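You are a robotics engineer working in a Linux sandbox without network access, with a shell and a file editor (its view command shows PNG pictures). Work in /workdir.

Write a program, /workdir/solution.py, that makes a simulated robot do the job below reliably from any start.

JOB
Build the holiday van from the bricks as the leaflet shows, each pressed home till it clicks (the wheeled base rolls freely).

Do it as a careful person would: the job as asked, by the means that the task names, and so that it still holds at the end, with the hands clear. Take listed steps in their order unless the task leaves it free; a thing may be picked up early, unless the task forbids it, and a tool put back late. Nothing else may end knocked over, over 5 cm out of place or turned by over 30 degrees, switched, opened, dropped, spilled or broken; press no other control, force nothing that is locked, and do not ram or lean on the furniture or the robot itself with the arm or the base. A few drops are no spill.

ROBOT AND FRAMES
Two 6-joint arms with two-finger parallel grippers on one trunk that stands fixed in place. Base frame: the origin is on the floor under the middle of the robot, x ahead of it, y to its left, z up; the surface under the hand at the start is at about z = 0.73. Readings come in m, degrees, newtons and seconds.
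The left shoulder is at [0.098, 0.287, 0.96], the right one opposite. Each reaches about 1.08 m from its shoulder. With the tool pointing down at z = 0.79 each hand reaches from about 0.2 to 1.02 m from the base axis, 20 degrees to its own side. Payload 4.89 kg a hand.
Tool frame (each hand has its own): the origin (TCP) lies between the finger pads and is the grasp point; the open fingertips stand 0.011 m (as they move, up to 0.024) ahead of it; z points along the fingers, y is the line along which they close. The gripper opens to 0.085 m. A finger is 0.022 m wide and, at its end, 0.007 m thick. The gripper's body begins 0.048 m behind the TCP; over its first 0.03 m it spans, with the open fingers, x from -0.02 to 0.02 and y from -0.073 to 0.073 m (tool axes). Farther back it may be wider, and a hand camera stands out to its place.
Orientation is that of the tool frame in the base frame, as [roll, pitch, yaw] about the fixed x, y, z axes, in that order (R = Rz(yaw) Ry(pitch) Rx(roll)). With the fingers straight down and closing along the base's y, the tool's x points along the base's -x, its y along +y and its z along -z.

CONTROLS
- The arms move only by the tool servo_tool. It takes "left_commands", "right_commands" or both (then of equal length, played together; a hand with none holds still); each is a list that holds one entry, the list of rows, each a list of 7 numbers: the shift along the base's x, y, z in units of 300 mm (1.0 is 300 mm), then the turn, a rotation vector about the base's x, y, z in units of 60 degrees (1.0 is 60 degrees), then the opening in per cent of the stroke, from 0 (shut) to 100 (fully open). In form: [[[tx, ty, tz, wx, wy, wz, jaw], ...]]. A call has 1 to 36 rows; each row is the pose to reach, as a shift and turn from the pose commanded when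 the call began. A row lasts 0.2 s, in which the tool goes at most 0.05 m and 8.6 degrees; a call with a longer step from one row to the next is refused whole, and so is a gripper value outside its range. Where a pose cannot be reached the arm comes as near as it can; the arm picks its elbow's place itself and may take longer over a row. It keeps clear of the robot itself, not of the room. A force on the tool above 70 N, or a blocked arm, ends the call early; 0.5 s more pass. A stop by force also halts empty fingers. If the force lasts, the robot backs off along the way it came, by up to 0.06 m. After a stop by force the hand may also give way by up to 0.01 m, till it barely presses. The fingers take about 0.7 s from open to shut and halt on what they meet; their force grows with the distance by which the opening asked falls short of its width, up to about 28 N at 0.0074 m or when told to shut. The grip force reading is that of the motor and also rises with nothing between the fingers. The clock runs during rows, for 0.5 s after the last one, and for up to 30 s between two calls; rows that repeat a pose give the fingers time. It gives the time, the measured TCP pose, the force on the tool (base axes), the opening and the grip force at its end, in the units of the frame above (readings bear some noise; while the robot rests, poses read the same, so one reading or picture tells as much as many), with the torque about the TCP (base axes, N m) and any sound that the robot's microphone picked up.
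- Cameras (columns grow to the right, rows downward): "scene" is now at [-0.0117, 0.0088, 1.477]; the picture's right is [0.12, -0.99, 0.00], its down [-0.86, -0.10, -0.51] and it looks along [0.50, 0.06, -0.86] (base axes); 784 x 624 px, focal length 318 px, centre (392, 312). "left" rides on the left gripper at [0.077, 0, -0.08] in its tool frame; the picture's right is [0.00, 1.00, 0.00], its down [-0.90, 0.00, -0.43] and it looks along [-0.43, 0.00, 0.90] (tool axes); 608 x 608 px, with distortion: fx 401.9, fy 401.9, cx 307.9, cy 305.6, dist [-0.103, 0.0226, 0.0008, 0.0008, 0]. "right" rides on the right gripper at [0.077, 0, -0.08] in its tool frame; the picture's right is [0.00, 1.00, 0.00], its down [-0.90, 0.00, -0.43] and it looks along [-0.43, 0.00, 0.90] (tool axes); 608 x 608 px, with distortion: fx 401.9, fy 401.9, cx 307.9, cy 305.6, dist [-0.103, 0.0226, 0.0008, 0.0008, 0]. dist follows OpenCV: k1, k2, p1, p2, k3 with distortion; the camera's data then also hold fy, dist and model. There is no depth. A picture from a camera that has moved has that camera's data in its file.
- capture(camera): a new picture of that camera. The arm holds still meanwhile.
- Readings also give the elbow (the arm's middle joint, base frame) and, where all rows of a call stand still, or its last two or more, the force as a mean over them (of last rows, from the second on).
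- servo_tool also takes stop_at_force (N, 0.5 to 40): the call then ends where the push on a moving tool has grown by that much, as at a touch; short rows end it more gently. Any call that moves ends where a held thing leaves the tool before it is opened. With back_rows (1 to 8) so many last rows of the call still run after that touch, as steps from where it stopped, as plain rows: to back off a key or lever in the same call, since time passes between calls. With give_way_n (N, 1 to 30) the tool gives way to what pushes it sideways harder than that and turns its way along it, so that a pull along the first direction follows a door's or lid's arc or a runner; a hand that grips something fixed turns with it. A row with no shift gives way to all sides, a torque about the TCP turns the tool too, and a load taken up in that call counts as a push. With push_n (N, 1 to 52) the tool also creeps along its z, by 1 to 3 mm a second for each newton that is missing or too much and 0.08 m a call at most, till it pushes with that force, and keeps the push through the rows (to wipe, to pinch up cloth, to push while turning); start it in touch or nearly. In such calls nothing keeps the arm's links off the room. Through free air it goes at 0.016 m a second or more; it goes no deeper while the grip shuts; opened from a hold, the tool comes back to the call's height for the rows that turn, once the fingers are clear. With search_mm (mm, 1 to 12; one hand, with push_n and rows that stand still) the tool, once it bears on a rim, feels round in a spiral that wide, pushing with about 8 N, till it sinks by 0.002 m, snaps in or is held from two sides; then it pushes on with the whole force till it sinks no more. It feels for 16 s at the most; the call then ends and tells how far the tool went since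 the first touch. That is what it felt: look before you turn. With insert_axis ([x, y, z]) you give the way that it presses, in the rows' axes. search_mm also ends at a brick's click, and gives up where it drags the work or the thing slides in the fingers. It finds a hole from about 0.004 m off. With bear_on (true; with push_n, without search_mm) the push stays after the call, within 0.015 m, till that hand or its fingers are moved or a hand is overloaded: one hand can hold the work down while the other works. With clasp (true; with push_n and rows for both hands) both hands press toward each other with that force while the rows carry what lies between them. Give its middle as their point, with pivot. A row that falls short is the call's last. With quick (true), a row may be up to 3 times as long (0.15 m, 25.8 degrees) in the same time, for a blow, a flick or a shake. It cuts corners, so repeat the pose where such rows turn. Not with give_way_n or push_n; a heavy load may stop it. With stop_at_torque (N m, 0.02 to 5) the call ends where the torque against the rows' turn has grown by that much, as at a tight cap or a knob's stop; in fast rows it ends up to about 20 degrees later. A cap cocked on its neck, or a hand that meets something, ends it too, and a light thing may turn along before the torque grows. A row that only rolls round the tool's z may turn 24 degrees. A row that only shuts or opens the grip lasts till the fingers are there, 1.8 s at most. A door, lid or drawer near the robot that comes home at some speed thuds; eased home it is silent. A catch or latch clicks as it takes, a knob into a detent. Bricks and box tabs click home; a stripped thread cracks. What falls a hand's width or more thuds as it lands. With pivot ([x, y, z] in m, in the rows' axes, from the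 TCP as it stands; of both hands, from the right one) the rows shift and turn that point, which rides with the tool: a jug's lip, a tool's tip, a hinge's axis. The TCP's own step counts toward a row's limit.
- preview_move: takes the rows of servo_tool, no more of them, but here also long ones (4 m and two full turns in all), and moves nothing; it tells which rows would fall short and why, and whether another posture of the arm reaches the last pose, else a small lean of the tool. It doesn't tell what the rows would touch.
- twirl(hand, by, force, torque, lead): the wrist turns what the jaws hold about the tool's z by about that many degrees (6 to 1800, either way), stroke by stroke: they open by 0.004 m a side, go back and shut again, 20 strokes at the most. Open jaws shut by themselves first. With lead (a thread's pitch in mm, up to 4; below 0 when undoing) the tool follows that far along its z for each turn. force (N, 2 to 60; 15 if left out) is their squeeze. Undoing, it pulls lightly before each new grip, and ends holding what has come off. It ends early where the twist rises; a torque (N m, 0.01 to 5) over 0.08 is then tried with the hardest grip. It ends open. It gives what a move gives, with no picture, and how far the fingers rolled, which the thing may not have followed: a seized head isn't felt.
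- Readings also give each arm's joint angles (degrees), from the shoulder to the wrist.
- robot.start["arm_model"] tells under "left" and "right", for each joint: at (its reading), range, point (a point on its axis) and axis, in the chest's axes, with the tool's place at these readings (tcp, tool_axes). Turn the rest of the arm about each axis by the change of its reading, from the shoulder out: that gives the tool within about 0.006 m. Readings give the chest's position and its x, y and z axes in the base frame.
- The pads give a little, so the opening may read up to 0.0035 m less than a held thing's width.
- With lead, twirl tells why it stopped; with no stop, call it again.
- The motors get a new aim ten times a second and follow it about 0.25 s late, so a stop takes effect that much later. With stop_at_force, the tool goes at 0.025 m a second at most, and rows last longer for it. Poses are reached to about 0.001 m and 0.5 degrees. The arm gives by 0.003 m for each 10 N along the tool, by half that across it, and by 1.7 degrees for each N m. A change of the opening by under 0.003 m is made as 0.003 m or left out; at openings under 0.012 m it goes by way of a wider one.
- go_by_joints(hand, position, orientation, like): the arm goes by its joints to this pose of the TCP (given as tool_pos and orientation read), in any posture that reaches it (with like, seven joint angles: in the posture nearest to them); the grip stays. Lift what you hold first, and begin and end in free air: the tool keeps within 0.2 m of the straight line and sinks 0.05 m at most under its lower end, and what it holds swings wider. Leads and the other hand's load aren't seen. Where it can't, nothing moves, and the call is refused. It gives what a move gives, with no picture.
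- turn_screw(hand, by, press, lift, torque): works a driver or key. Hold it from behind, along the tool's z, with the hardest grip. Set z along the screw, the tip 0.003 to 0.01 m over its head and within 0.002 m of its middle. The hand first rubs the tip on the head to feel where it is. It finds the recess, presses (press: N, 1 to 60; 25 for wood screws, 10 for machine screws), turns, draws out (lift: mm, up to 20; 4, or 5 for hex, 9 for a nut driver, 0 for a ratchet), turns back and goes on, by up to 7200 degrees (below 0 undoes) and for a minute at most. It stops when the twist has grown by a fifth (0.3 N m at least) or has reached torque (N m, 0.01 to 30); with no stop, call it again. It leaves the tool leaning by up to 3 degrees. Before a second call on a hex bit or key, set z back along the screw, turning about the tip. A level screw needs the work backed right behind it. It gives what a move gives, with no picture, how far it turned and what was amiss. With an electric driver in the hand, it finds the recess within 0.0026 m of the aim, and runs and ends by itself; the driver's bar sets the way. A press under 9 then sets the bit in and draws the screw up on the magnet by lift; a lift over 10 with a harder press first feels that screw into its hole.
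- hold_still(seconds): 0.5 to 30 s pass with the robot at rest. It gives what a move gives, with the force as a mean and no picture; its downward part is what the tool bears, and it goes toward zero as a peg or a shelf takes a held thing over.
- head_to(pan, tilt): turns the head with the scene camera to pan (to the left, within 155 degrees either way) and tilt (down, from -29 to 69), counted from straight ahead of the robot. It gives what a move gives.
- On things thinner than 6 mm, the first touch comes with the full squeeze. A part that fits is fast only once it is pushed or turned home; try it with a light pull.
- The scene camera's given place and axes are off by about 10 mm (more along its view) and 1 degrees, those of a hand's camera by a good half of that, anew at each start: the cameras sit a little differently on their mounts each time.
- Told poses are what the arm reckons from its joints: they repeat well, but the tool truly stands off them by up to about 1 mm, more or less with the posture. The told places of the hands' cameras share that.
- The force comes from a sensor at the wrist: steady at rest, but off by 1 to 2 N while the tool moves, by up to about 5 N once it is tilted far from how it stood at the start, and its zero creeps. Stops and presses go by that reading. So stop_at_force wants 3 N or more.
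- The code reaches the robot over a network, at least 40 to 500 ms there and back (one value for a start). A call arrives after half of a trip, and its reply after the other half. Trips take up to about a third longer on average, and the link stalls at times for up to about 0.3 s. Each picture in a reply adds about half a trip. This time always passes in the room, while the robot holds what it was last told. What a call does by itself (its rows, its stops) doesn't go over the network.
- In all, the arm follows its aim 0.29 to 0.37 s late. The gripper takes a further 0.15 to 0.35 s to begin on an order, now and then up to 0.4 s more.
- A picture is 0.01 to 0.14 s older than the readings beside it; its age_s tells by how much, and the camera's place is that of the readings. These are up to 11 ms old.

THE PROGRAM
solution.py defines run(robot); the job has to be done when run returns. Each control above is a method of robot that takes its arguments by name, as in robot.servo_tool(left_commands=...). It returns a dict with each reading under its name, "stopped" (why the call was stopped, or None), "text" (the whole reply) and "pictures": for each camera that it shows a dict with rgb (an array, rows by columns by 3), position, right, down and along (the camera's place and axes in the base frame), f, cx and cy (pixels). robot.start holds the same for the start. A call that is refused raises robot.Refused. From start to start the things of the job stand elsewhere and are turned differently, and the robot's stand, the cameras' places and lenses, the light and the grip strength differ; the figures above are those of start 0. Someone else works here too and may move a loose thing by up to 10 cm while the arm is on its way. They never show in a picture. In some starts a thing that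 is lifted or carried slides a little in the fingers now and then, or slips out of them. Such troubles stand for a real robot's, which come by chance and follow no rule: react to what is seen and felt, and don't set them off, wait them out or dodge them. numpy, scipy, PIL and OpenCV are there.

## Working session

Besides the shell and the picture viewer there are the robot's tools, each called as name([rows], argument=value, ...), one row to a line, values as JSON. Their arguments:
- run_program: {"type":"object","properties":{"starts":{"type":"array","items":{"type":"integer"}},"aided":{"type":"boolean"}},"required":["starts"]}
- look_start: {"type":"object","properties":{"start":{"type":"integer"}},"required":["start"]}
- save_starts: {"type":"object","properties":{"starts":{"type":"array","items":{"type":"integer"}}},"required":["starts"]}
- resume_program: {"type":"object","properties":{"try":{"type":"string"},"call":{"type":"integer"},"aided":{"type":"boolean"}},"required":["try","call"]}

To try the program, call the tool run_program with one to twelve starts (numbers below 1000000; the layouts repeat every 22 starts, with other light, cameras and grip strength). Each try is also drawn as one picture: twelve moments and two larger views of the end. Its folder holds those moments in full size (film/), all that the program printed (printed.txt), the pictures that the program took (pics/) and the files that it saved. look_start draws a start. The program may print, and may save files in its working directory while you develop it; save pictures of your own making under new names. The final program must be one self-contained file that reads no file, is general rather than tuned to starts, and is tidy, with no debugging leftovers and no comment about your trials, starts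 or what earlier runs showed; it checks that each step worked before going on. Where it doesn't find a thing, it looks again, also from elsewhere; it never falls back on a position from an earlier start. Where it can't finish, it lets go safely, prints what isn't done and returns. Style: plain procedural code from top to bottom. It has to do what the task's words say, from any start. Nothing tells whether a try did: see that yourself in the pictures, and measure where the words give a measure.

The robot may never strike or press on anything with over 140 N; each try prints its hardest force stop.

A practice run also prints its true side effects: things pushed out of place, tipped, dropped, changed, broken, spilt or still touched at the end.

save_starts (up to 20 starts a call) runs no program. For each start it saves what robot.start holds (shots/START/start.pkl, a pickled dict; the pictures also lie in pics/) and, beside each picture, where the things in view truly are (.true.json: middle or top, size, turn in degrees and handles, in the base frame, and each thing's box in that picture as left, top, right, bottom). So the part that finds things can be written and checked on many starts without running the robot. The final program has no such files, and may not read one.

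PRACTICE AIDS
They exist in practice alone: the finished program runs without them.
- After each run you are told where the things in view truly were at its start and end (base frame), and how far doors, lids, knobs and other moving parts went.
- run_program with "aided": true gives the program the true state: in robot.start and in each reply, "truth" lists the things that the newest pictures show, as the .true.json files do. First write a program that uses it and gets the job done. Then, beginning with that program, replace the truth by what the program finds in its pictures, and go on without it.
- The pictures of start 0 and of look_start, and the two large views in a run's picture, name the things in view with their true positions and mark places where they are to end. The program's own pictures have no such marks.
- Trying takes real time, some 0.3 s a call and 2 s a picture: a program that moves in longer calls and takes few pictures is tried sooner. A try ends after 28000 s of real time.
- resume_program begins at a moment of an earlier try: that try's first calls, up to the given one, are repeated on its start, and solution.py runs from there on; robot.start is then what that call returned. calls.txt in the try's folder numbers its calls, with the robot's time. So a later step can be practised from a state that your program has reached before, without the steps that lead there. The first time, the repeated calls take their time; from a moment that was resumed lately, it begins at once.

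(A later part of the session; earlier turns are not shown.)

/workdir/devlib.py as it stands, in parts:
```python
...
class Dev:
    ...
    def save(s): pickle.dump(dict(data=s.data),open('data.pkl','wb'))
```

View /workdir/mids.png

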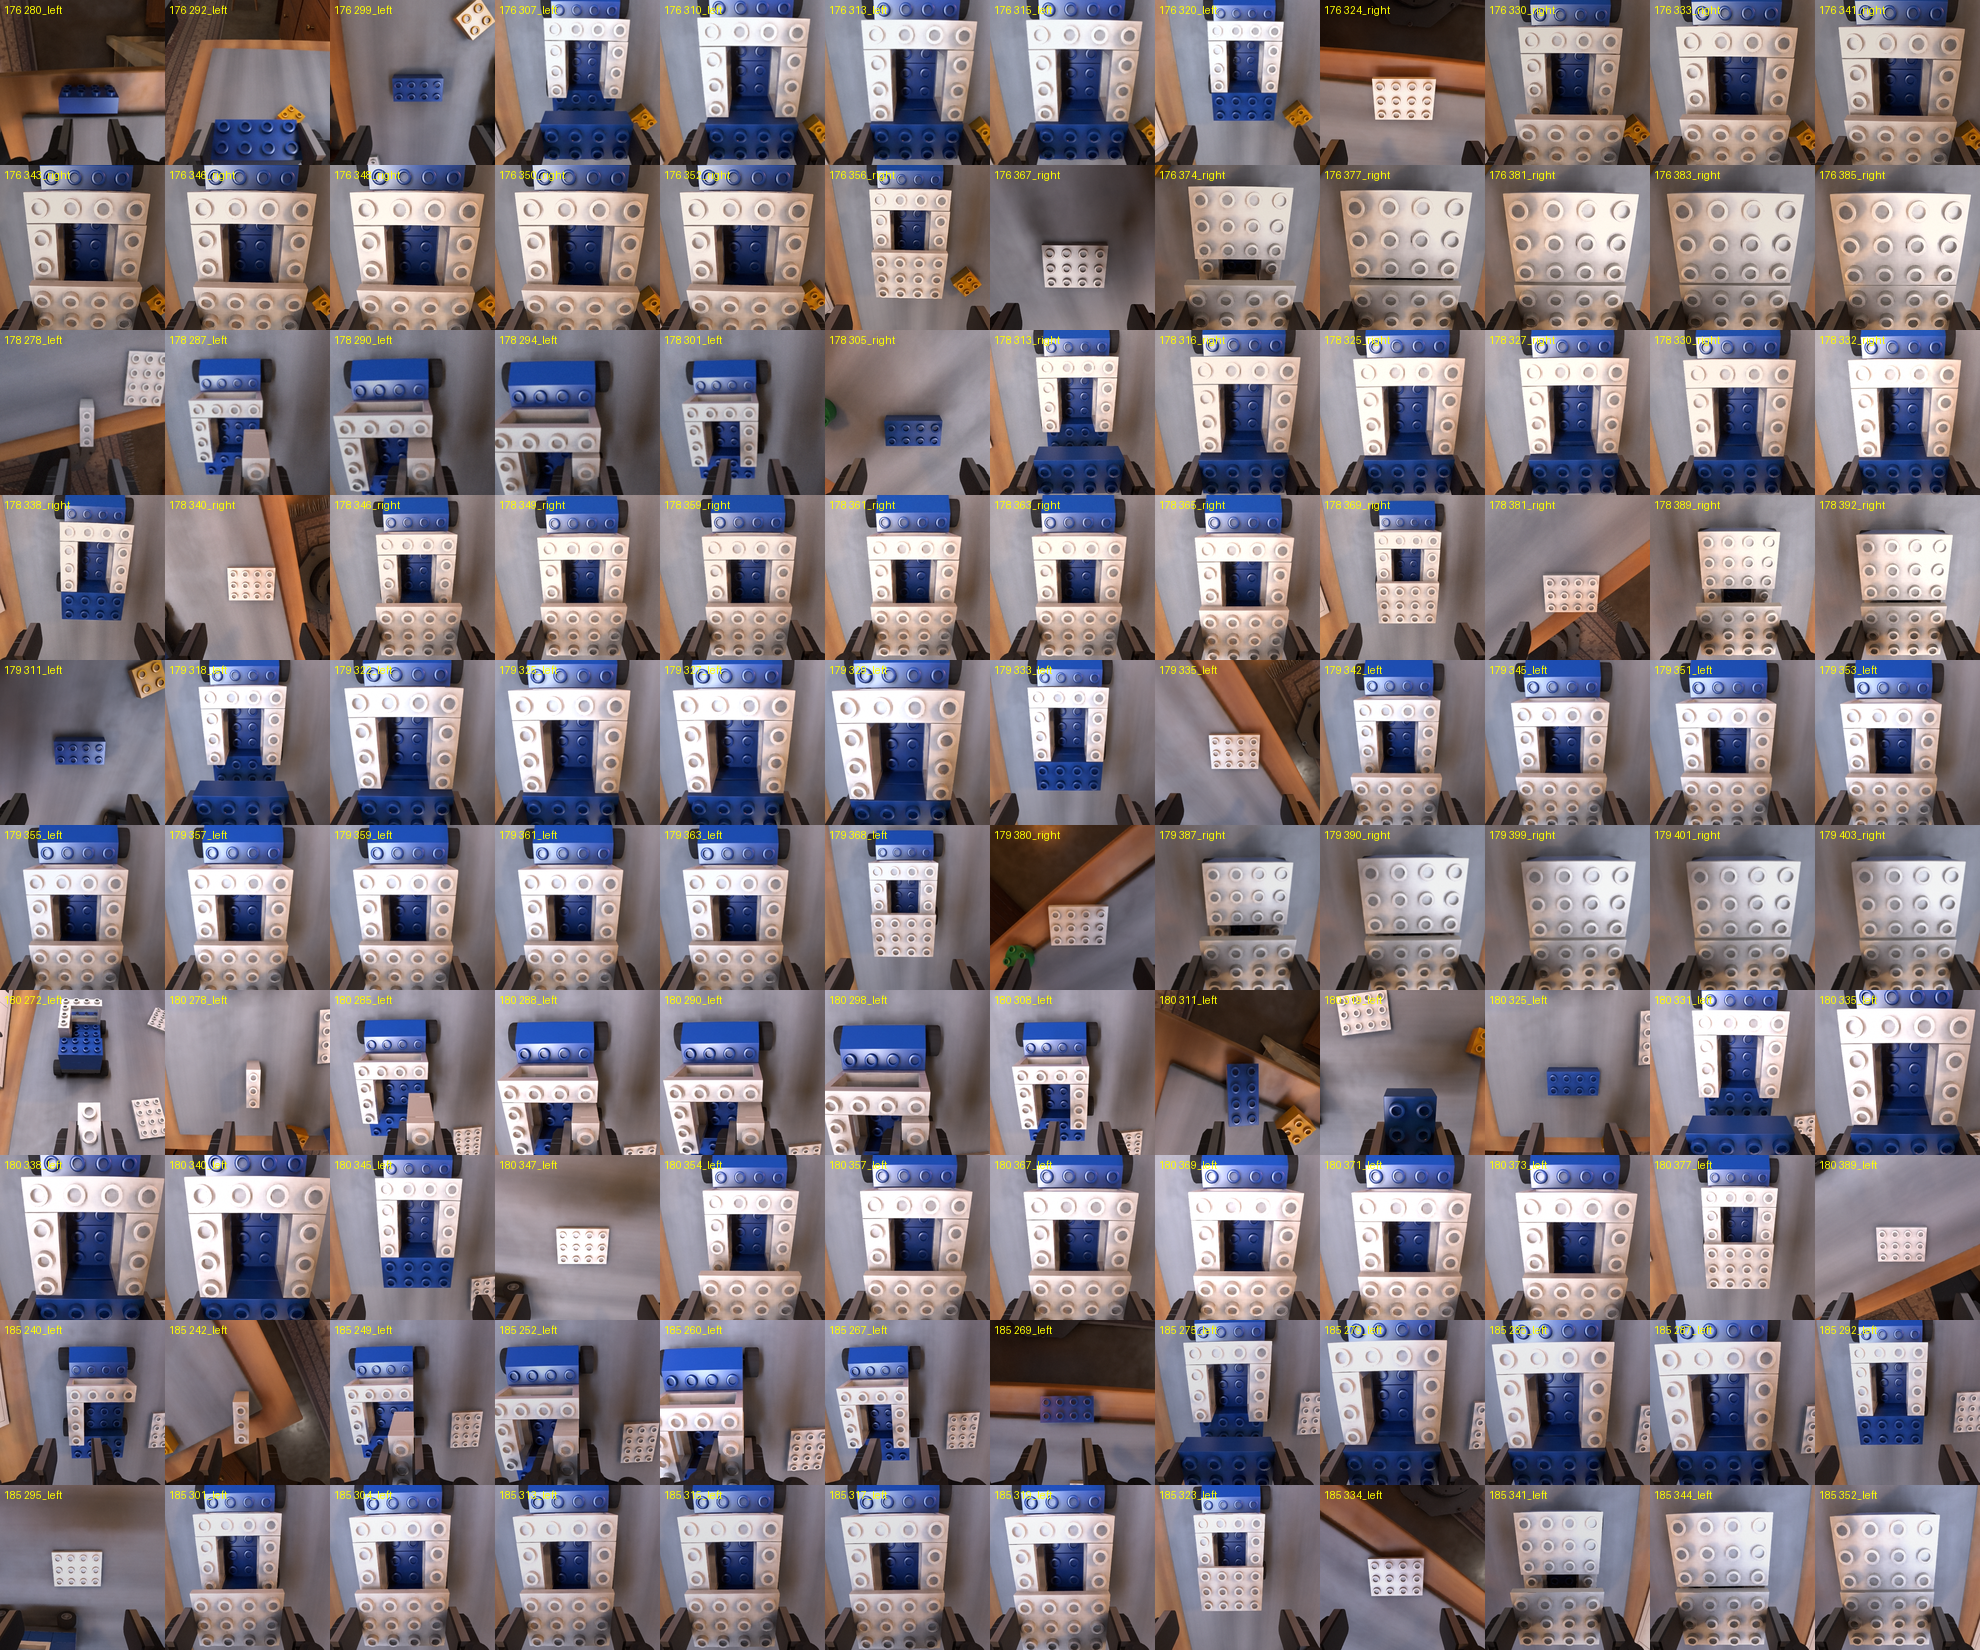

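```bash
cd /workdir && md5sum solution.py keep/final_a.py; python - <<'E'
import glob,os
from PIL import Image,ImageDraw
ps=[p for p in sorted(glob.glob('runs/027_start176/pics/*.png')) if 'scene' not in p][-18:]
S=320
W=Image.new('RGB',(6*S,3*S))
for i,p in enumerate(ps):
    im=Image.open(p).convert('RGB').resize((S,S),Image.LANCZOS)
    ImageDraw.Draw(im).text((4,4),os.path.basename(p),fill=(255,255,0))
    W.paste(im,((i%6)*S,(i//6)*S))
W.save('slips176.png')
E
```

```text
377c45d8e7978f0a0dbfdf830853ee6a  solution.py
377c45d8e7978f0a0dbfdf830853ee6a  keep/final_a.py
```

View /workdir/slips176.png

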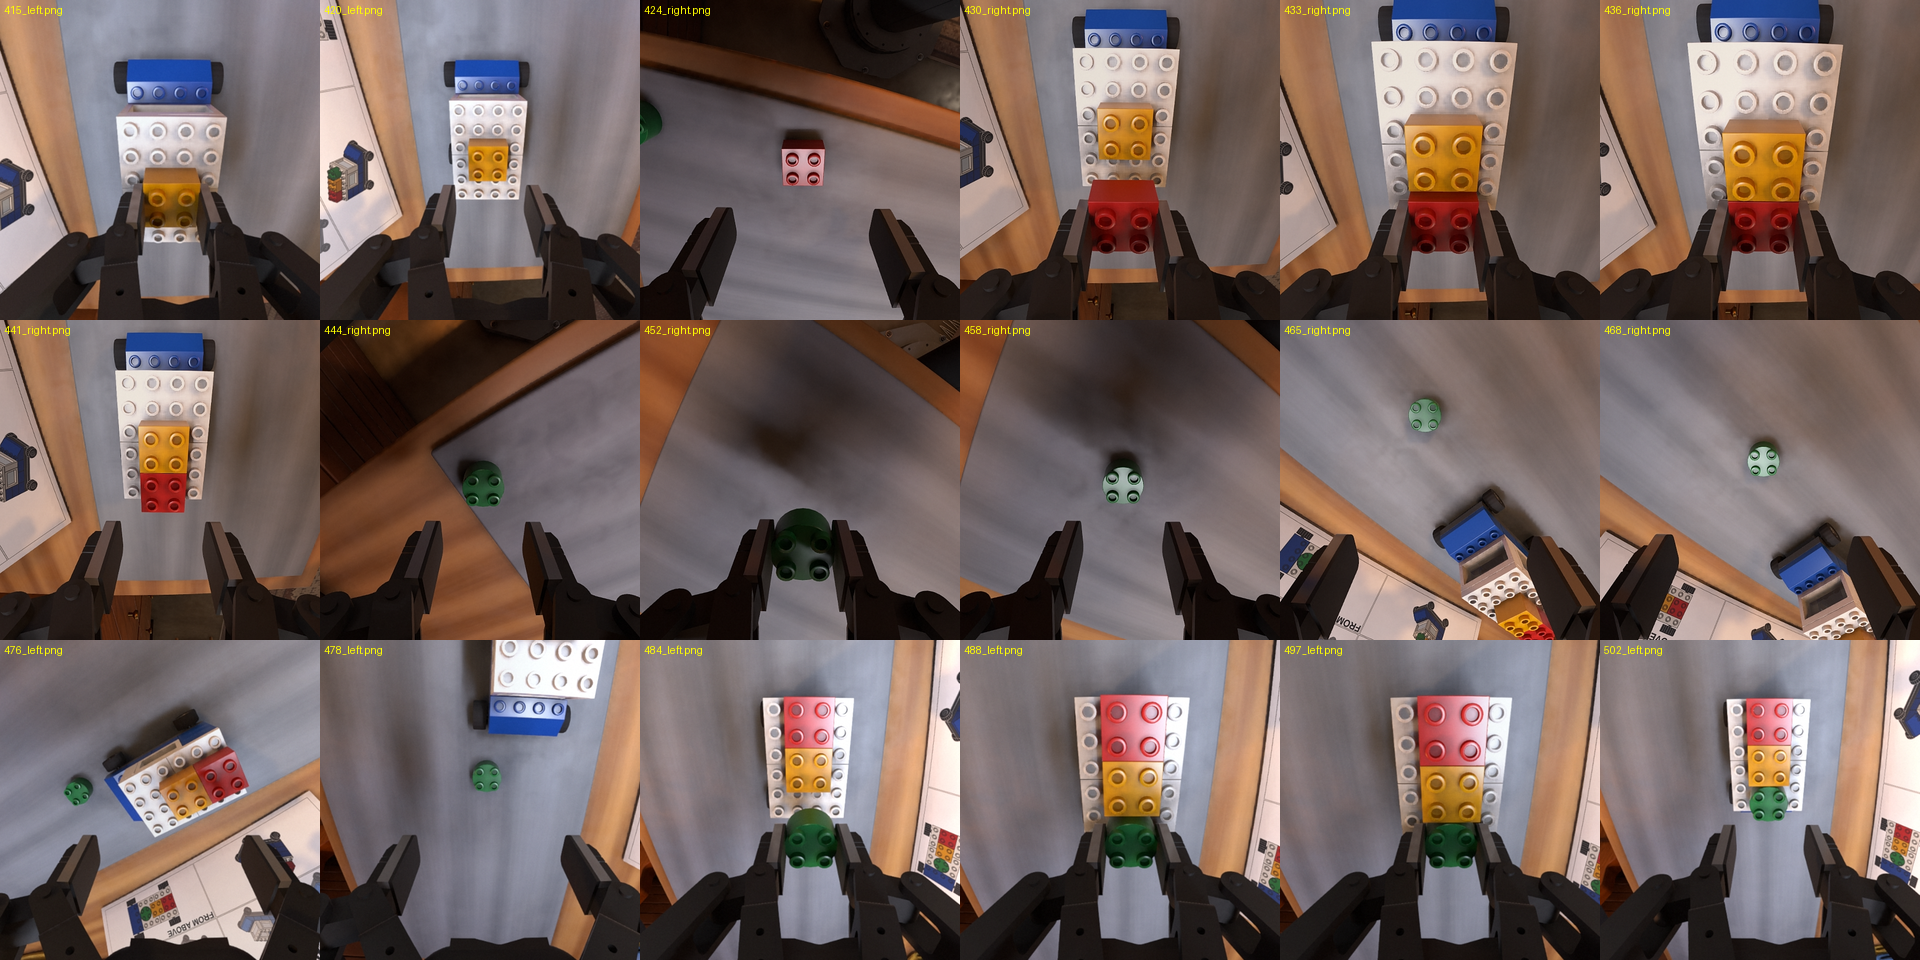

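run_program(starts=[188,189,190,191,192,193,194,195,196,197,200,205])

```text
start 188: the program ran to its end; ended at 826 s after 430 calls; force stops 0; side effects: none; picture: runs/028_start188/film.png
truly, at the start (base frame, m): dark grey wheeled base middle [0.666, 0.072, 0.76], turned -90.0 degrees; blue two-by-four brick middle [0.515, -0.184, 0.754], turned -70.0 degrees; blue two-by-four brick middle [0.571, 0.34, 0.754], turned -119.0 degrees; blue two-by-four brick middle [0.633, 0.203, 0.754], turned 93.0 degrees; blue two-by-four sloped brick middle [0.548, -0.416, 0.754], turned -55.0 degrees; blue two-by-four brick middle [0.638, 0.298, 0.754], turned 87.0 degrees; white one-by-four window frame middle [0.576, 0.278, 0.763], turned 179.0 degrees; white one-by-three window frame middle [0.484, 0.384, 0.759], turned 84.0 degrees; white one-by-three window frame middle [0.449, 0.056, 0.763], turned 160.0 degrees; blue two-by-four brick middle [0.628, -0.278, 0.754], turned -132.0 degrees; white three-by-four building plate middle [0.564, 0.136, 0.747], turned -88.0 degrees; white three-by-four building plate middle [0.448, -0.075, 0.747], turned 147.0 degrees; red two-by-two brick middle [0.453, -0.188, 0.754], turned -164.0 degrees; yellow two-by-two brick middle [0.42, 0.303, 0.748], turned -12.0 degrees; green round brick middle [0.621, -0.349, 0.754], turned 120.0 degrees; toy wheel middle [0.626, 0.122, 0.756], turned to -0.0 degrees (shut 0.0, open 360.0)
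truly, at the end (base frame, m): dark grey wheeled base middle [0.659, 0.072, 0.76], turned -92.0 degrees; blue two-by-four brick middle [0.659, 0.056, 0.786], turned 178.0 degrees; blue two-by-four brick middle [0.661, 0.12, 0.805], turned -2.0 degrees; blue two-by-four brick middle [0.66, 0.088, 0.786], turned 178.0 degrees; blue two-by-four sloped brick middle [0.658, 0.024, 0.786], turned -92.0 degrees; blue two-by-four brick middle [0.661, 0.12, 0.786], turned 178.0 degrees; white one-by-four window frame middle [0.659, 0.048, 0.815], turned -2.0 degrees; white one-by-three window frame middle [0.636, 0.081, 0.815], turned 88.0 degrees; white one-by-three window frame middle [0.684, 0.079, 0.815], turned 88.0 degrees; blue two-by-four brick middle [0.661, 0.12, 0.824], turned -2.0 degrees; white three-by-four building plate middle [0.661, 0.112, 0.837], turned -2.0 degrees; white three-by-four building plate middle [0.659, 0.064, 0.837], turned -2.0 degrees; red two-by-two brick middle [0.661, 0.12, 0.85], turned -92.0 degrees; yellow two-by-two brick middle [0.66, 0.088, 0.85], turned 88.0 degrees; green round brick middle [0.659, 0.056, 0.85], turned -92.0 degrees
truly, parts that move: toy wheel turns from 0 (shut) to 360 (open) degrees: -0 at the start, -0 to 27.4 on the way, 1.5 at the end
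The van is built.

start 189: the program ran to its end; ended at 935 s after 509 calls; force stops 0; side effects: none; picture: runs/028_start189/film.png
truly, at the start (base frame, m): dark grey wheeled base middle [0.454, 0.025, 0.76], turned -90.0 degrees; blue two-by-four brick middle [0.248, -0.49, 0.751], turned 140.0 degrees; blue two-by-four brick middle [0.236, -0.063, 0.754], turned 110.0 degrees; blue two-by-four brick middle [0.421, 0.156, 0.754], turned 93.0 degrees; blue two-by-four sloped brick middle [0.416, -0.312, 0.754], turned -60.0 degrees; blue two-by-four brick middle [0.411, 0.271, 0.754], turned -174.0 degrees; white one-by-four window frame middle [0.237, 0.176, 0.763], turned 21.0 degrees; white one-by-three window frame middle [0.381, 0.346, 0.738], turned 7.0 degrees; white one-by-three window frame middle [0.238, 0.063, 0.763], turned -47.0 degrees; blue two-by-four brick middle [0.325, -0.338, 0.754], turned -37.0 degrees; white three-by-four building plate middle [0.343, 0.117, 0.747], turned 109.0 degrees; white three-by-four building plate middle [0.238, -0.177, 0.747], turned 169.0 degrees; red two-by-two brick middle [0.382, -0.448, 0.754], turned 23.0 degrees; yellow two-by-two brick middle [0.306, 0.338, 0.747], turned 90.0 degrees; green round brick middle [0.427, -0.224, 0.754], turned 134.0 degrees; toy wheel middle [0.494, 0.074, 0.756], turned to -0.0 degrees (shut 0.0, open 360.0)
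truly, at the end (base frame, m): dark grey wheeled base middle [0.457, 0.027, 0.76], turned -92.0 degrees; blue two-by-four brick middle [0.458, 0.075, 0.805], turned 178.0 degrees; blue two-by-four brick middle [0.458, 0.075, 0.786], turned 178.0 degrees; blue two-by-four brick middle [0.457, 0.043, 0.786], turned 178.0 degrees; blue two-by-four sloped brick middle [0.455, -0.021, 0.786], turned -92.0 degrees; blue two-by-four brick middle [0.456, 0.011, 0.786], turned 178.0 degrees; white one-by-four window frame middle [0.456, 0.003, 0.815], turned -2.0 degrees; white one-by-three window frame middle [0.433, 0.035, 0.815], turned 88.0 degrees; white one-by-three window frame middle [0.481, 0.034, 0.815], turned 88.0 degrees; blue two-by-four brick middle [0.458, 0.075, 0.824], turned -2.0 degrees; white three-by-four building plate middle [0.458, 0.067, 0.837], turned 178.0 degrees; white three-by-four building plate middle [0.456, 0.019, 0.837], turned -2.0 degrees; red two-by-two brick middle [0.458, 0.075, 0.85], turned 88.0 degrees; yellow two-by-two brick middle [0.457, 0.043, 0.85], turned 178.0 degrees; green round brick middle [0.456, 0.011, 0.85], turned 88.0 degrees; van leaflet middle [0.681, -0.156, 0.863], turned -91.0 degrees
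truly, parts that move: toy wheel turns from 0 (shut) to 360 (open) degrees: -0 at the start, -17.9 to 23.9 on the way, 6.1 at the end
The van is built.

start 190: the program ran to its end; ended at 979 s after 478 calls; force stops 0; side effects: none; picture: runs/028_start190/film.png
truly, at the start (base frame, m): dark grey wheeled base middle [0.616, 0.072, 0.76], turned -90.0 degrees; blue two-by-four brick middle [0.363, -0.162, 0.747], turned 82.0 degrees; blue two-by-four brick middle [0.505, 0.295, 0.754], turned 91.0 degrees; blue two-by-four brick middle [0.513, 0.383, 0.75], turned -133.0 degrees; blue two-by-four sloped brick middle [0.378, -0.324, 0.752], turned -80.0 degrees; blue two-by-four brick middle [0.584, 0.334, 0.754], turned -87.0 degrees; white one-by-four window frame middle [0.417, 0.217, 0.763], turned 87.0 degrees; white one-by-three window frame middle [0.427, 0.332, 0.763], turned 179.0 degrees; white one-by-three window frame middle [0.472, -0.17, 0.763], turned -14.0 degrees; blue two-by-four brick middle [0.431, -0.24, 0.754], turned 174.0 degrees; white three-by-four building plate middle [0.429, 0.014, 0.747], turned -24.0 degrees; white three-by-four building plate middle [0.57, -0.207, 0.747], turned 82.0 degrees; red two-by-two brick middle [0.577, -0.369, 0.754], turned 92.0 degrees; yellow two-by-two brick middle [0.464, 0.217, 0.754], turned 54.0 degrees; green round brick middle [0.523, -0.117, 0.754], turned 103.0 degrees; toy wheel middle [0.576, 0.122, 0.756], turned to -0.0 degrees (shut 0.0, open 360.0)
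truly, at the end (base frame, m): dark grey wheeled base middle [0.622, 0.099, 0.76], turned -88.0 degrees; blue two-by-four brick middle [0.621, 0.147, 0.824], turned 2.0 degrees; blue two-by-four brick middle [0.622, 0.115, 0.786], turned -178.0 degrees; blue two-by-four brick middle [0.621, 0.147, 0.805], turned -178.0 degrees; blue two-by-four sloped brick middle [0.625, 0.051, 0.786], turned -88.0 degrees; blue two-by-four brick middle [0.621, 0.147, 0.786], turned 2.0 degrees; white one-by-four window frame middle [0.624, 0.075, 0.814], turned 2.0 degrees; white one-by-three window frame middle [0.598, 0.106, 0.815], turned -88.0 degrees; white one-by-three window frame middle [0.646, 0.108, 0.815], turned 92.0 degrees; blue two-by-four brick middle [0.623, 0.083, 0.786], turned 2.0 degrees; white three-by-four building plate middle [0.621, 0.139, 0.837], turned 2.0 degrees; white three-by-four building plate middle [0.623, 0.091, 0.837], turned -178.0 degrees; red two-by-two brick middle [0.621, 0.147, 0.85], turned -177.0 degrees; yellow two-by-two brick middle [0.622, 0.115, 0.85], turned -178.0 degrees; green round brick middle [0.623, 0.083, 0.85], turned -88.0 degrees
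truly, parts that move: toy wheel turns from 0 (shut) to 360 (open) degrees: -0 at the start, -91.3 to 5.3 on the way, -26.4 at the end
The brick slipped out of the fingers.
The van is built.

start 191: the program ran to its end; ended at 743 s after 403 calls; force stops 0; side effects: none; picture: runs/028_start191/film.png
truly, at the start (base frame, m): dark grey wheeled base middle [0.608, 0.106, 0.76], turned -90.0 degrees; blue two-by-four brick middle [0.399, -0.342, 0.754], turned 12.0 degrees; blue two-by-four brick middle [0.471, 0.256, 0.754], turned -153.0 degrees; blue two-by-four brick middle [0.585, 0.245, 0.754], turned 97.0 degrees; blue two-by-four sloped brick middle [0.559, -0.318, 0.754], turned 2.0 degrees; blue two-by-four brick middle [0.478, 0.411, 0.751], turned 102.0 degrees; white one-by-four window frame middle [0.41, -0.063, 0.763], turned -6.0 degrees; white one-by-three window frame middle [0.386, 0.193, 0.763], turned -77.0 degrees; white one-by-three window frame middle [0.425, 0.415, 0.759], turned 75.0 degrees; blue two-by-four brick middle [0.574, -0.145, 0.754], turned -42.0 degrees; white three-by-four building plate middle [0.505, 0.168, 0.747], turned -88.0 degrees; white three-by-four building plate middle [0.407, -0.18, 0.747], turned -143.0 degrees; red two-by-two brick middle [0.51, -0.228, 0.754], turned -30.0 degrees; yellow two-by-two brick middle [0.361, 0.031, 0.747], turned 7.0 degrees; green round brick middle [0.497, -0.38, 0.754], turned 60.0 degrees; toy wheel middle [0.567, 0.154, 0.756], turned to -0.0 degrees (shut 0.0, open 360.0)
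truly, at the end (base frame, m): dark grey wheeled base middle [0.609, 0.111, 0.76], turned -91.0 degrees; blue two-by-four brick middle [0.61, 0.159, 0.805], turned 179.0 degrees; blue two-by-four brick middle [0.61, 0.159, 0.786], turned 179.0 degrees; blue two-by-four brick middle [0.609, 0.127, 0.786], turned 179.0 degrees; blue two-by-four sloped brick middle [0.608, 0.063, 0.786], turned -91.0 degrees; blue two-by-four brick middle [0.61, 0.159, 0.824], turned -1.0 degrees; white one-by-four window frame middle [0.608, 0.087, 0.814], turned -1.0 degrees; white one-by-three window frame middle [0.633, 0.119, 0.815], turned 89.0 degrees; white one-by-three window frame middle [0.585, 0.12, 0.815], turned 89.0 degrees; blue two-by-four brick middle [0.609, 0.095, 0.786], turned 179.0 degrees; white three-by-four building plate middle [0.609, 0.151, 0.837], turned -1.0 degrees; white three-by-four building plate middle [0.609, 0.103, 0.837], turned 179.0 degrees; red two-by-two brick middle [0.609, 0.159, 0.85], turned -1.0 degrees; yellow two-by-two brick middle [0.609, 0.127, 0.85], turned -91.0 degrees; green round brick middle [0.609, 0.095, 0.85], turned -91.0 degrees
truly, parts that move: toy wheel turns from 0 (shut) to 360 (open) degrees: -0 at the start, -45.6 to 12 on the way, -17 at the end
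The van is built.

start 192: the program ran to its end; ended at 1108 s after 514 calls; force stops 0; side effects: none; picture: runs/028_start192/film.png
truly, at the start (base frame, m): dark grey wheeled base middle [0.616, 0.122, 0.76], turned -90.0 degrees; blue two-by-four brick middle [0.524, -0.087, 0.754], turned -5.0 degrees; blue two-by-four brick middle [0.427, 0.365, 0.754], turned -36.0 degrees; blue two-by-four brick middle [0.563, 0.264, 0.754], turned -163.0 degrees; blue two-by-four sloped brick middle [0.541, -0.251, 0.754], turned 88.0 degrees; blue two-by-four brick middle [0.532, 0.425, 0.753], turned 102.0 degrees; white one-by-four window frame middle [0.489, 0.258, 0.763], turned -101.0 degrees; white one-by-three window frame middle [0.438, 0.015, 0.763], turned -71.0 degrees; white one-by-three window frame middle [0.454, 0.294, 0.763], turned -94.0 degrees; blue two-by-four brick middle [0.404, -0.378, 0.754], turned 111.0 degrees; white three-by-four building plate middle [0.39, 0.1, 0.747], turned 180.0 degrees; white three-by-four building plate middle [0.418, -0.203, 0.747], turned 51.0 degrees; red two-by-two brick middle [0.57, -0.362, 0.754], turned 116.0 degrees; yellow two-by-two brick middle [0.452, 0.124, 0.754], turned -85.0 degrees; green round brick middle [0.436, -0.067, 0.754], turned 80.0 degrees; toy wheel middle [0.656, 0.171, 0.756], turned to -0.0 degrees (shut 0.0, open 360.0)
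truly, at the end (base frame, m): dark grey wheeled base middle [0.624, 0.218, 0.76], turned -94.0 degrees; blue two-by-four brick middle [0.628, 0.266, 0.786], turned -4.0 degrees; blue two-by-four brick middle [0.623, 0.202, 0.786], turned 176.0 degrees; blue two-by-four brick middle [0.625, 0.234, 0.786], turned -4.0 degrees; blue two-by-four sloped brick middle [0.62, 0.17, 0.786], turned -94.0 degrees; blue two-by-four brick middle [0.628, 0.266, 0.805], turned 176.0 degrees; white one-by-four window frame middle [0.622, 0.194, 0.815], turned 176.0 degrees; white one-by-three window frame middle [0.65, 0.224, 0.815], turned -94.0 degrees; white one-by-three window frame middle [0.601, 0.228, 0.815], turned -94.0 degrees; blue two-by-four brick middle [0.628, 0.266, 0.824], turned 176.0 degrees; white three-by-four building plate middle [0.627, 0.258, 0.839], turned 176.0 degrees; white three-by-four building plate middle [0.605, -0.23, 0.747], turned 30.0 degrees; red two-by-two brick middle [0.571, -0.362, 0.754], turned 116.0 degrees; yellow two-by-two brick middle [0.453, 0.124, 0.754], turned -85.0 degrees; green round brick middle [0.437, -0.067, 0.754], turned 80.0 degrees; toy wheel middle [0.588, 0.27, 0.756], turned to -440.6 degrees (shut 0.0, open 360.0)
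truly, parts that move: toy wheel turns from 0 (shut) to 360 (open) degrees: -0 at the start, -530.4 to 33.1 on the way, -440.6 at the end
The plate isn't on yet: something is in its way.
The plate isn't on yet: something is in its way.
Not done: the plate of step 7 and all after it aren't on.

start 193: the program ran to its end; ended at 1059 s after 546 calls; force stops 0; side effects: none; picture: runs/028_start193/film.png
truly, at the start (base frame, m): dark grey wheeled base middle [0.722, 0.211, 0.76], turned -45.0 degrees; blue two-by-four brick middle [0.822, -0.209, 0.754], turned 11.0 degrees; blue two-by-four brick middle [0.428, 0.27, 0.754], turned -23.0 degrees; blue two-by-four brick middle [0.671, -0.004, 0.754], turned -149.0 degrees; blue two-by-four sloped brick middle [0.754, -0.096, 0.754], turned -41.0 degrees; blue two-by-four brick middle [0.566, 0.098, 0.754], turned -93.0 degrees; white one-by-four window frame middle [0.511, 0.193, 0.763], turned -70.0 degrees; white one-by-three window frame middle [0.432, 0.187, 0.763], turned 160.0 degrees; white one-by-three window frame middle [0.591, 0.176, 0.763], turned 168.0 degrees; blue two-by-four brick middle [0.942, -0.295, 0.751], turned 114.0 degrees; white three-by-four building plate middle [0.6, 0.274, 0.747], turned 125.0 degrees; white three-by-four building plate middle [0.805, -0.001, 0.747], turned -99.0 degrees; red two-by-two brick middle [0.907, -0.024, 0.754], turned 152.0 degrees; yellow two-by-two brick middle [0.585, 0.005, 0.749], turned 94.0 degrees; green round brick middle [0.824, -0.112, 0.754], turned -42.0 degrees; toy wheel middle [0.716, 0.274, 0.756], turned to -0.0 degrees (shut 0.0, open 360.0)
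truly, at the end (base frame, m): dark grey wheeled base middle [0.749, 0.185, 0.76], turned -45.0 degrees; blue two-by-four brick middle [0.715, 0.219, 0.805], turned 45.0 degrees; blue two-by-four brick middle [0.76, 0.174, 0.786], turned -135.0 degrees; blue two-by-four brick middle [0.715, 0.219, 0.786], turned -135.0 degrees; blue two-by-four sloped brick middle [0.783, 0.151, 0.786], turned -45.0 degrees; blue two-by-four brick middle [0.738, 0.196, 0.786], turned 45.0 degrees; white one-by-four window frame middle [0.766, 0.168, 0.815], turned -135.0 degrees; white one-by-three window frame middle [0.726, 0.174, 0.814], turned -45.0 degrees; blue two-by-four brick middle [0.715, 0.219, 0.824], turned -135.0 degrees; white three-by-four building plate middle [0.721, 0.213, 0.837], turned 45.0 degrees; white three-by-four building plate middle [0.755, 0.179, 0.837], turned 45.0 degrees; red two-by-two brick middle [0.715, 0.219, 0.85], turned -45.0 degrees; yellow two-by-two brick middle [0.738, 0.196, 0.85], turned -45.0 degrees; green round brick middle [0.76, 0.174, 0.85], turned -45.0 degrees
truly, parts that move: toy wheel turns from 0 (shut) to 360 (open) degrees: -0 at the start, -0 to 140.1 on the way, 138.3 at the end
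The van is built.

start 194: the program ran to its end; ended at 921 s after 509 calls; force stops 0; side effects: none; picture: runs/028_start194/film.png
truly, at the start (base frame, m): dark grey wheeled base middle [0.566, 0.022, 0.76], turned -90.0 degrees; blue two-by-four brick middle [0.513, -0.192, 0.754], turned -69.0 degrees; blue two-by-four brick middle [0.313, 0.216, 0.747], turned 97.0 degrees; blue two-by-four brick middle [0.383, 0.338, 0.747], turned 180.0 degrees; blue two-by-four sloped brick middle [0.418, -0.476, 0.754], turned 171.0 degrees; blue two-by-four brick middle [0.535, 0.328, 0.751], turned 89.0 degrees; white one-by-four window frame middle [0.396, -0.169, 0.763], turned 41.0 degrees; white one-by-three window frame middle [0.358, 0.031, 0.763], turned 76.0 degrees; white one-by-three window frame middle [0.4, -0.04, 0.763], turned 27.0 degrees; blue two-by-four brick middle [0.325, -0.281, 0.751], turned -11.0 degrees; white three-by-four building plate middle [0.527, 0.152, 0.747], turned 32.0 degrees; white three-by-four building plate middle [0.541, -0.352, 0.747], turned 163.0 degrees; red two-by-two brick middle [0.5, -0.448, 0.754], turned 15.0 degrees; yellow two-by-two brick middle [0.423, 0.155, 0.754], turned -159.0 degrees; green round brick middle [0.325, -0.466, 0.748], turned 89.0 degrees; toy wheel middle [0.526, 0.072, 0.756], turned to -0.0 degrees (shut 0.0, open 360.0)
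truly, at the end (base frame, m): dark grey wheeled base middle [0.554, 0.028, 0.76], turned -94.0 degrees; blue two-by-four brick middle [0.555, 0.044, 0.786], turned -4.0 degrees; blue two-by-four brick middle [0.553, 0.012, 0.786], turned -4.0 degrees; blue two-by-four brick middle [0.557, 0.076, 0.805], turned 176.0 degrees; blue two-by-four sloped brick middle [0.551, -0.02, 0.786], turned -94.0 degrees; blue two-by-four brick middle [0.557, 0.076, 0.786], turned 176.0 degrees; white one-by-four window frame middle [0.552, 0.004, 0.814], turned -3.0 degrees; white one-by-three window frame middle [0.53, 0.037, 0.815], turned 87.0 degrees; white one-by-three window frame middle [0.578, 0.034, 0.814], turned 86.0 degrees; blue two-by-four brick middle [0.557, 0.076, 0.824], turned 176.0 degrees; white three-by-four building plate middle [0.556, 0.068, 0.837], turned 176.0 degrees; white three-by-four building plate middle [0.553, 0.02, 0.837], turned 176.0 degrees; red two-by-two brick middle [0.557, 0.076, 0.85], turned 86.0 degrees; yellow two-by-two brick middle [0.555, 0.044, 0.85], turned -93.0 degrees; green round brick middle [0.553, 0.012, 0.85], turned -4.0 degrees
truly, parts that move: toy wheel turns from 0 (shut) to 360 (open) degrees: -0 at the start, -43.2 to 15.8 on the way, -4.1 at the end
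The van is built.

start 195: the program ran to its end; ended at 985 s after 458 calls; force stops 0; side effects: none; picture: runs/028_start195/film.png
truly, at the start (base frame, m): dark grey wheeled base middle [0.667, 0.204, 0.76], turned -45.0 degrees; blue two-by-four brick middle [0.84, -0.116, 0.754], turned -177.0 degrees; blue two-by-four brick middle [0.431, 0.283, 0.754], turned 136.0 degrees; blue two-by-four brick middle [0.535, 0.076, 0.754], turned -123.0 degrees; blue two-by-four sloped brick middle [0.563, -0.064, 0.746], turned -177.0 degrees; blue two-by-four brick middle [0.488, 0.344, 0.754], turned 132.0 degrees; white one-by-four window frame middle [0.397, 0.181, 0.763], turned 108.0 degrees; white one-by-three window frame middle [0.334, 0.27, 0.763], turned -21.0 degrees; white one-by-three window frame middle [0.628, -0.011, 0.763], turned -41.0 degrees; blue two-by-four brick middle [0.885, -0.201, 0.754], turned -35.0 degrees; white three-by-four building plate middle [0.435, 0.401, 0.745], turned -133.0 degrees; white three-by-four building plate middle [0.687, -0.128, 0.747], turned -151.0 degrees; red two-by-two brick middle [0.764, 0.017, 0.754], turned 123.0 degrees; yellow two-by-two brick middle [0.537, 0.287, 0.754], turned 1.0 degrees; green round brick middle [0.964, -0.148, 0.754], turned -92.0 degrees; toy wheel middle [0.661, 0.267, 0.756], turned to -0.0 degrees (shut 0.0, open 360.0)
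truly, at the end (base frame, m): dark grey wheeled base middle [0.676, 0.197, 0.76], turned -46.0 degrees; blue two-by-four brick middle [0.643, 0.232, 0.805], turned 44.0 degrees; blue two-by-four brick middle [0.687, 0.186, 0.786], turned 44.0 degrees; blue two-by-four brick middle [0.665, 0.209, 0.786], turned 44.0 degrees; blue two-by-four sloped brick middle [0.709, 0.162, 0.786], turned -46.0 degrees; blue two-by-four brick middle [0.643, 0.232, 0.786], turned 44.0 degrees; white one-by-four window frame middle [0.693, 0.18, 0.814], turned 44.0 degrees; white one-by-three window frame middle [0.653, 0.186, 0.814], turned -46.0 degrees; blue two-by-four brick middle [0.643, 0.232, 0.824], turned 44.0 degrees; white three-by-four building plate middle [0.682, 0.191, 0.837], turned 44.0 degrees; white three-by-four building plate middle [0.648, 0.226, 0.837], turned -136.0 degrees; red two-by-two brick middle [0.643, 0.232, 0.85], turned 134.0 degrees; yellow two-by-two brick middle [0.665, 0.209, 0.85], turned -136.0 degrees; green round brick middle [0.687, 0.186, 0.85], turned -136.0 degrees
truly, parts that move: toy wheel turns from 0 (shut) to 360 (open) degrees: -0 at the start, -0 to 71.8 on the way, 30.4 at the end
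The van is built.

start 196: the program ran to its end; ended at 800 s after 435 calls; force stops 0; side effects: none; picture: runs/028_start196/film.png
truly, at the start (base frame, m): dark grey wheeled base middle [0.561, 0.118, 0.76], turned -91.0 degrees; blue two-by-four brick middle [0.482, -0.09, 0.754], turned -132.0 degrees; blue two-by-four brick middle [0.347, 0.344, 0.754], turned -156.0 degrees; blue two-by-four brick middle [0.529, 0.249, 0.754], turned 93.0 degrees; blue two-by-four sloped brick middle [0.328, -0.171, 0.754], turned 105.0 degrees; blue two-by-four brick middle [0.493, 0.431, 0.749], turned 18.0 degrees; white one-by-four window frame middle [0.508, 0.342, 0.763], turned 41.0 degrees; white one-by-three window frame middle [0.313, 0.406, 0.758], turned -173.0 degrees; white one-by-three window frame middle [0.34, 0.069, 0.763], turned 92.0 degrees; blue two-by-four brick middle [0.357, -0.37, 0.754], turned 95.0 degrees; white three-by-four building plate middle [0.438, 0.225, 0.747], turned 133.0 degrees; white three-by-four building plate middle [0.534, -0.283, 0.747], turned 67.0 degrees; red two-by-two brick middle [0.456, -0.394, 0.75], turned -136.0 degrees; yellow two-by-two brick middle [0.389, 0.123, 0.754], turned 74.0 degrees; green round brick middle [0.41, -0.139, 0.754], turned -149.0 degrees; toy wheel middle [0.601, 0.167, 0.756], turned to -0.0 degrees (shut 0.0, open 360.0)
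truly, at the end (base frame, m): dark grey wheeled base middle [0.563, 0.121, 0.76], turned -92.0 degrees; blue two-by-four brick middle [0.564, 0.169, 0.786], turned -2.0 degrees; blue two-by-four brick middle [0.562, 0.105, 0.786], turned 178.0 degrees; blue two-by-four brick middle [0.563, 0.137, 0.786], turned 178.0 degrees; blue two-by-four sloped brick middle [0.561, 0.073, 0.786], turned -92.0 degrees; blue two-by-four brick middle [0.564, 0.169, 0.805], turned -2.0 degrees; white one-by-four window frame middle [0.562, 0.097, 0.814], turned -2.0 degrees; white one-by-three window frame middle [0.539, 0.13, 0.814], turned -92.0 degrees; blue two-by-four brick middle [0.565, 0.169, 0.824], turned 178.0 degrees; white three-by-four building plate middle [0.564, 0.161, 0.837], turned 178.0 degrees; white three-by-four building plate middle [0.562, 0.113, 0.837], turned -2.0 degrees; red two-by-two brick middle [0.565, 0.169, 0.85], turned -92.0 degrees; yellow two-by-two brick middle [0.563, 0.137, 0.85], turned 178.0 degrees; green round brick middle [0.562, 0.105, 0.85], turned -3.0 degrees
truly, parts that move: toy wheel turns from 0 (shut) to 360 (open) degrees: -0 at the start, -18.5 to 34.9 on the way, -18.5 at the end
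The van is built.

start 197: the program ran to its end; ended at 840 s after 461 calls; force stops 0; side effects: none; picture: runs/028_start197/film.png
truly, at the start (base frame, m): dark grey wheeled base middle [0.516, 0.072, 0.76], turned -90.0 degrees; blue two-by-four brick middle [0.483, -0.375, 0.754], turned 41.0 degrees; blue two-by-four brick middle [0.28, 0.249, 0.753], turned -154.0 degrees; blue two-by-four brick middle [0.483, 0.203, 0.754], turned 93.0 degrees; blue two-by-four sloped brick middle [0.394, -0.384, 0.754], turned 115.0 degrees; blue two-by-four brick middle [0.466, 0.332, 0.754], turned -68.0 degrees; white one-by-four window frame middle [0.366, 0.221, 0.763], turned -139.0 degrees; white one-by-three window frame middle [0.269, 0.181, 0.751], turned -90.0 degrees; white one-by-three window frame middle [0.432, 0.16, 0.763], turned 106.0 degrees; blue two-by-four brick middle [0.457, -0.152, 0.754], turned 102.0 degrees; white three-by-four building plate middle [0.304, 0.046, 0.747], turned -123.0 degrees; white three-by-four building plate middle [0.302, -0.231, 0.747], turned -105.0 degrees; red two-by-two brick middle [0.493, -0.257, 0.754], turned 19.0 degrees; yellow two-by-two brick middle [0.343, 0.382, 0.749], turned -32.0 degrees; green round brick middle [0.315, -0.391, 0.754], turned 57.0 degrees; toy wheel middle [0.556, 0.121, 0.756], turned to -0.0 degrees (shut 0.0, open 360.0)
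truly, at the end (base frame, m): dark grey wheeled base middle [0.525, 0.074, 0.76], turned -90.0 degrees; blue two-by-four brick middle [0.525, 0.122, 0.805], turned -180.0 degrees; blue two-by-four brick middle [0.525, 0.122, 0.824], turned -180.0 degrees; blue two-by-four brick middle [0.525, 0.122, 0.786], turned 0.0 degrees; blue two-by-four sloped brick middle [0.525, 0.026, 0.786], turned -90.0 degrees; blue two-by-four brick middle [0.525, 0.058, 0.786], turned -180.0 degrees; white one-by-four window frame middle [0.525, 0.05, 0.814], turned -180.0 degrees; white one-by-three window frame middle [0.501, 0.082, 0.815], turned -90.0 degrees; white one-by-three window frame middle [0.549, 0.082, 0.815], turned -90.0 degrees; blue two-by-four brick middle [0.525, 0.09, 0.786], turned -180.0 degrees; white three-by-four building plate middle [0.525, 0.114, 0.837], turned -180.0 degrees; white three-by-four building plate middle [0.525, 0.066, 0.837], turned -180.0 degrees; red two-by-two brick middle [0.525, 0.122, 0.85], turned 90.0 degrees; yellow two-by-two brick middle [0.525, 0.09, 0.85], turned 90.0 degrees; green round brick middle [0.525, 0.058, 0.85], turned 0.0 degrees
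truly, parts that move: toy wheel turns from 0 (shut) to 360 (open) degrees: -0 at the start, -23.1 to 16.5 on the way, -5.2 at the end
The van is built.

start 200: the program ran to its end; ended at 974 s after 470 calls; force stops 0; side effects: none; picture: runs/028_start200/film.png
truly, at the start (base frame, m): dark grey wheeled base middle [0.653, 0.21, 0.76], turned -46.0 degrees; blue two-by-four brick middle [0.58, -0.076, 0.742], turned -45.0 degrees; blue two-by-four brick middle [0.418, 0.291, 0.754], turned 135.0 degrees; blue two-by-four brick middle [0.521, 0.256, 0.754], turned -95.0 degrees; blue two-by-four sloped brick middle [0.965, -0.2, 0.752], turned 24.0 degrees; blue two-by-four brick middle [0.478, 0.328, 0.754], turned -155.0 degrees; white one-by-four window frame middle [0.383, 0.201, 0.763], turned -117.0 degrees; white one-by-three window frame middle [0.497, 0.188, 0.763], turned -77.0 degrees; white one-by-three window frame middle [0.477, 0.072, 0.763], turned 29.0 degrees; blue two-by-four brick middle [0.857, -0.085, 0.754], turned 87.0 degrees; white three-by-four building plate middle [0.555, 0.035, 0.747], turned 29.0 degrees; white three-by-four building plate middle [0.66, -0.114, 0.747], turned 94.0 degrees; red two-by-two brick middle [0.895, -0.271, 0.75], turned -91.0 degrees; yellow two-by-two brick middle [0.426, 0.389, 0.754], turned 168.0 degrees; green round brick middle [0.829, -0.19, 0.754], turned 16.0 degrees; toy wheel middle [0.647, 0.273, 0.756], turned to -0.0 degrees (shut 0.0, open 360.0)
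truly, at the end (base frame, m): dark grey wheeled base middle [0.667, 0.207, 0.76], turned -45.0 degrees; blue two-by-four brick middle [0.633, 0.241, 0.805], turned 45.0 degrees; blue two-by-four brick middle [0.679, 0.196, 0.786], turned 45.0 degrees; blue two-by-four brick middle [0.633, 0.241, 0.786], turned -135.0 degrees; blue two-by-four sloped brick middle [0.701, 0.173, 0.786], turned -45.0 degrees; blue two-by-four brick middle [0.656, 0.219, 0.786], turned 45.0 degrees; white one-by-four window frame middle [0.684, 0.19, 0.814], turned -135.0 degrees; white one-by-three window frame middle [0.645, 0.196, 0.815], turned -45.0 degrees; blue two-by-four brick middle [0.633, 0.241, 0.824], turned -135.0 degrees; white three-by-four building plate middle [0.639, 0.236, 0.837], turned 45.0 degrees; white three-by-four building plate middle [0.673, 0.202, 0.837], turned -135.0 degrees; red two-by-two brick middle [0.634, 0.241, 0.85], turned 45.0 degrees; yellow two-by-two brick middle [0.656, 0.219, 0.85], turned -45.0 degrees; green round brick middle [0.679, 0.196, 0.85], turned -135.0 degrees
truly, parts that move: toy wheel turns from 0 (shut) to 360 (open) degrees: -0 at the start, -3.3 to 87.2 on the way, 75.8 at the end
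The van is built.

start 205: the program ran to its end; ended at 871 s after 403 calls; force stops 0; side effects: none; picture: runs/028_start205/film.png
truly, at the start (base frame, m): dark grey wheeled base middle [0.667, 0.199, 0.76], turned -45.0 degrees; blue two-by-four brick middle [0.824, -0.033, 0.754], turned -141.0 degrees; blue two-by-four brick middle [0.379, 0.309, 0.754], turned 49.0 degrees; blue two-by-four brick middle [0.551, 0.257, 0.754], turned 147.0 degrees; blue two-by-four sloped brick middle [0.632, -0.06, 0.754], turned 98.0 degrees; blue two-by-four brick middle [0.452, 0.369, 0.754], turned 131.0 degrees; white one-by-four window frame middle [0.506, 0.092, 0.763], turned 174.0 degrees; white one-by-three window frame middle [0.362, 0.2, 0.763], turned 174.0 degrees; white one-by-three window frame middle [0.463, 0.286, 0.763], turned -15.0 degrees; blue two-by-four brick middle [0.925, -0.144, 0.754], turned 80.0 degrees; white three-by-four building plate middle [0.55, 0.171, 0.747], turned -43.0 degrees; white three-by-four building plate middle [0.711, -0.151, 0.747], turned -83.0 degrees; red two-by-two brick middle [0.96, -0.24, 0.749], turned 93.0 degrees; yellow two-by-two brick middle [0.579, 0.023, 0.754], turned -39.0 degrees; green round brick middle [0.73, 0.004, 0.754], turned 45.0 degrees; toy wheel middle [0.661, 0.262, 0.756], turned to -0.0 degrees (shut 0.0, open 360.0)
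truly, at the end (base frame, m): dark grey wheeled base middle [0.678, 0.186, 0.76], turned -47.0 degrees; blue two-by-four brick middle [0.689, 0.175, 0.786], turned 43.0 degrees; blue two-by-four brick middle [0.646, 0.222, 0.805], turned -137.0 degrees; blue two-by-four brick middle [0.667, 0.198, 0.786], turned -137.0 degrees; blue two-by-four sloped brick middle [0.711, 0.151, 0.786], turned -47.0 degrees; blue two-by-four brick middle [0.646, 0.222, 0.786], turned 43.0 degrees; white one-by-four window frame middle [0.695, 0.169, 0.815], turned 43.0 degrees; white one-by-three window frame middle [0.655, 0.176, 0.815], turned 133.0 degrees; white one-by-three window frame middle [0.691, 0.209, 0.815], turned -47.0 degrees; blue two-by-four brick middle [0.646, 0.222, 0.824], turned -137.0 degrees; white three-by-four building plate middle [0.651, 0.216, 0.837], turned 43.0 degrees; white three-by-four building plate middle [0.684, 0.181, 0.837], turned -137.0 degrees; red two-by-two brick middle [0.646, 0.222, 0.85], turned -137.0 degrees; yellow two-by-two brick middle [0.667, 0.198, 0.85], turned 133.0 degrees; green round brick middle [0.689, 0.175, 0.85], turned -137.0 degrees
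truly, parts that move: toy wheel turns from 0 (shut) to 360 (open) degrees: -0 at the start, -0 to 79.4 on the way, 32.6 at the end
The van is built.
```

```bash
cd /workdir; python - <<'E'
import glob,os
from PIL import Image,ImageDraw
ps=[p for p in sorted(glob.glob('runs/028_start192/pics/*.png')) if 'scene' not in p]
print(len(ps))
ps=ps[-54:]
S=215
W=Image.new('RGB',(9*S,6*S))
for i,p in enumerate(ps):
    im=Image.open(p).convert('RGB').crop((54,30,554,530)).resize((S,S),Image.LANCZOS)
    ImageDraw.Draw(im).text((4,4),os.path.basename(p),fill=(255,255,0))
    W.paste(im,((i%9)*S,(i//9)*S))
W.save('f192.png')
E
```

```text
134
```

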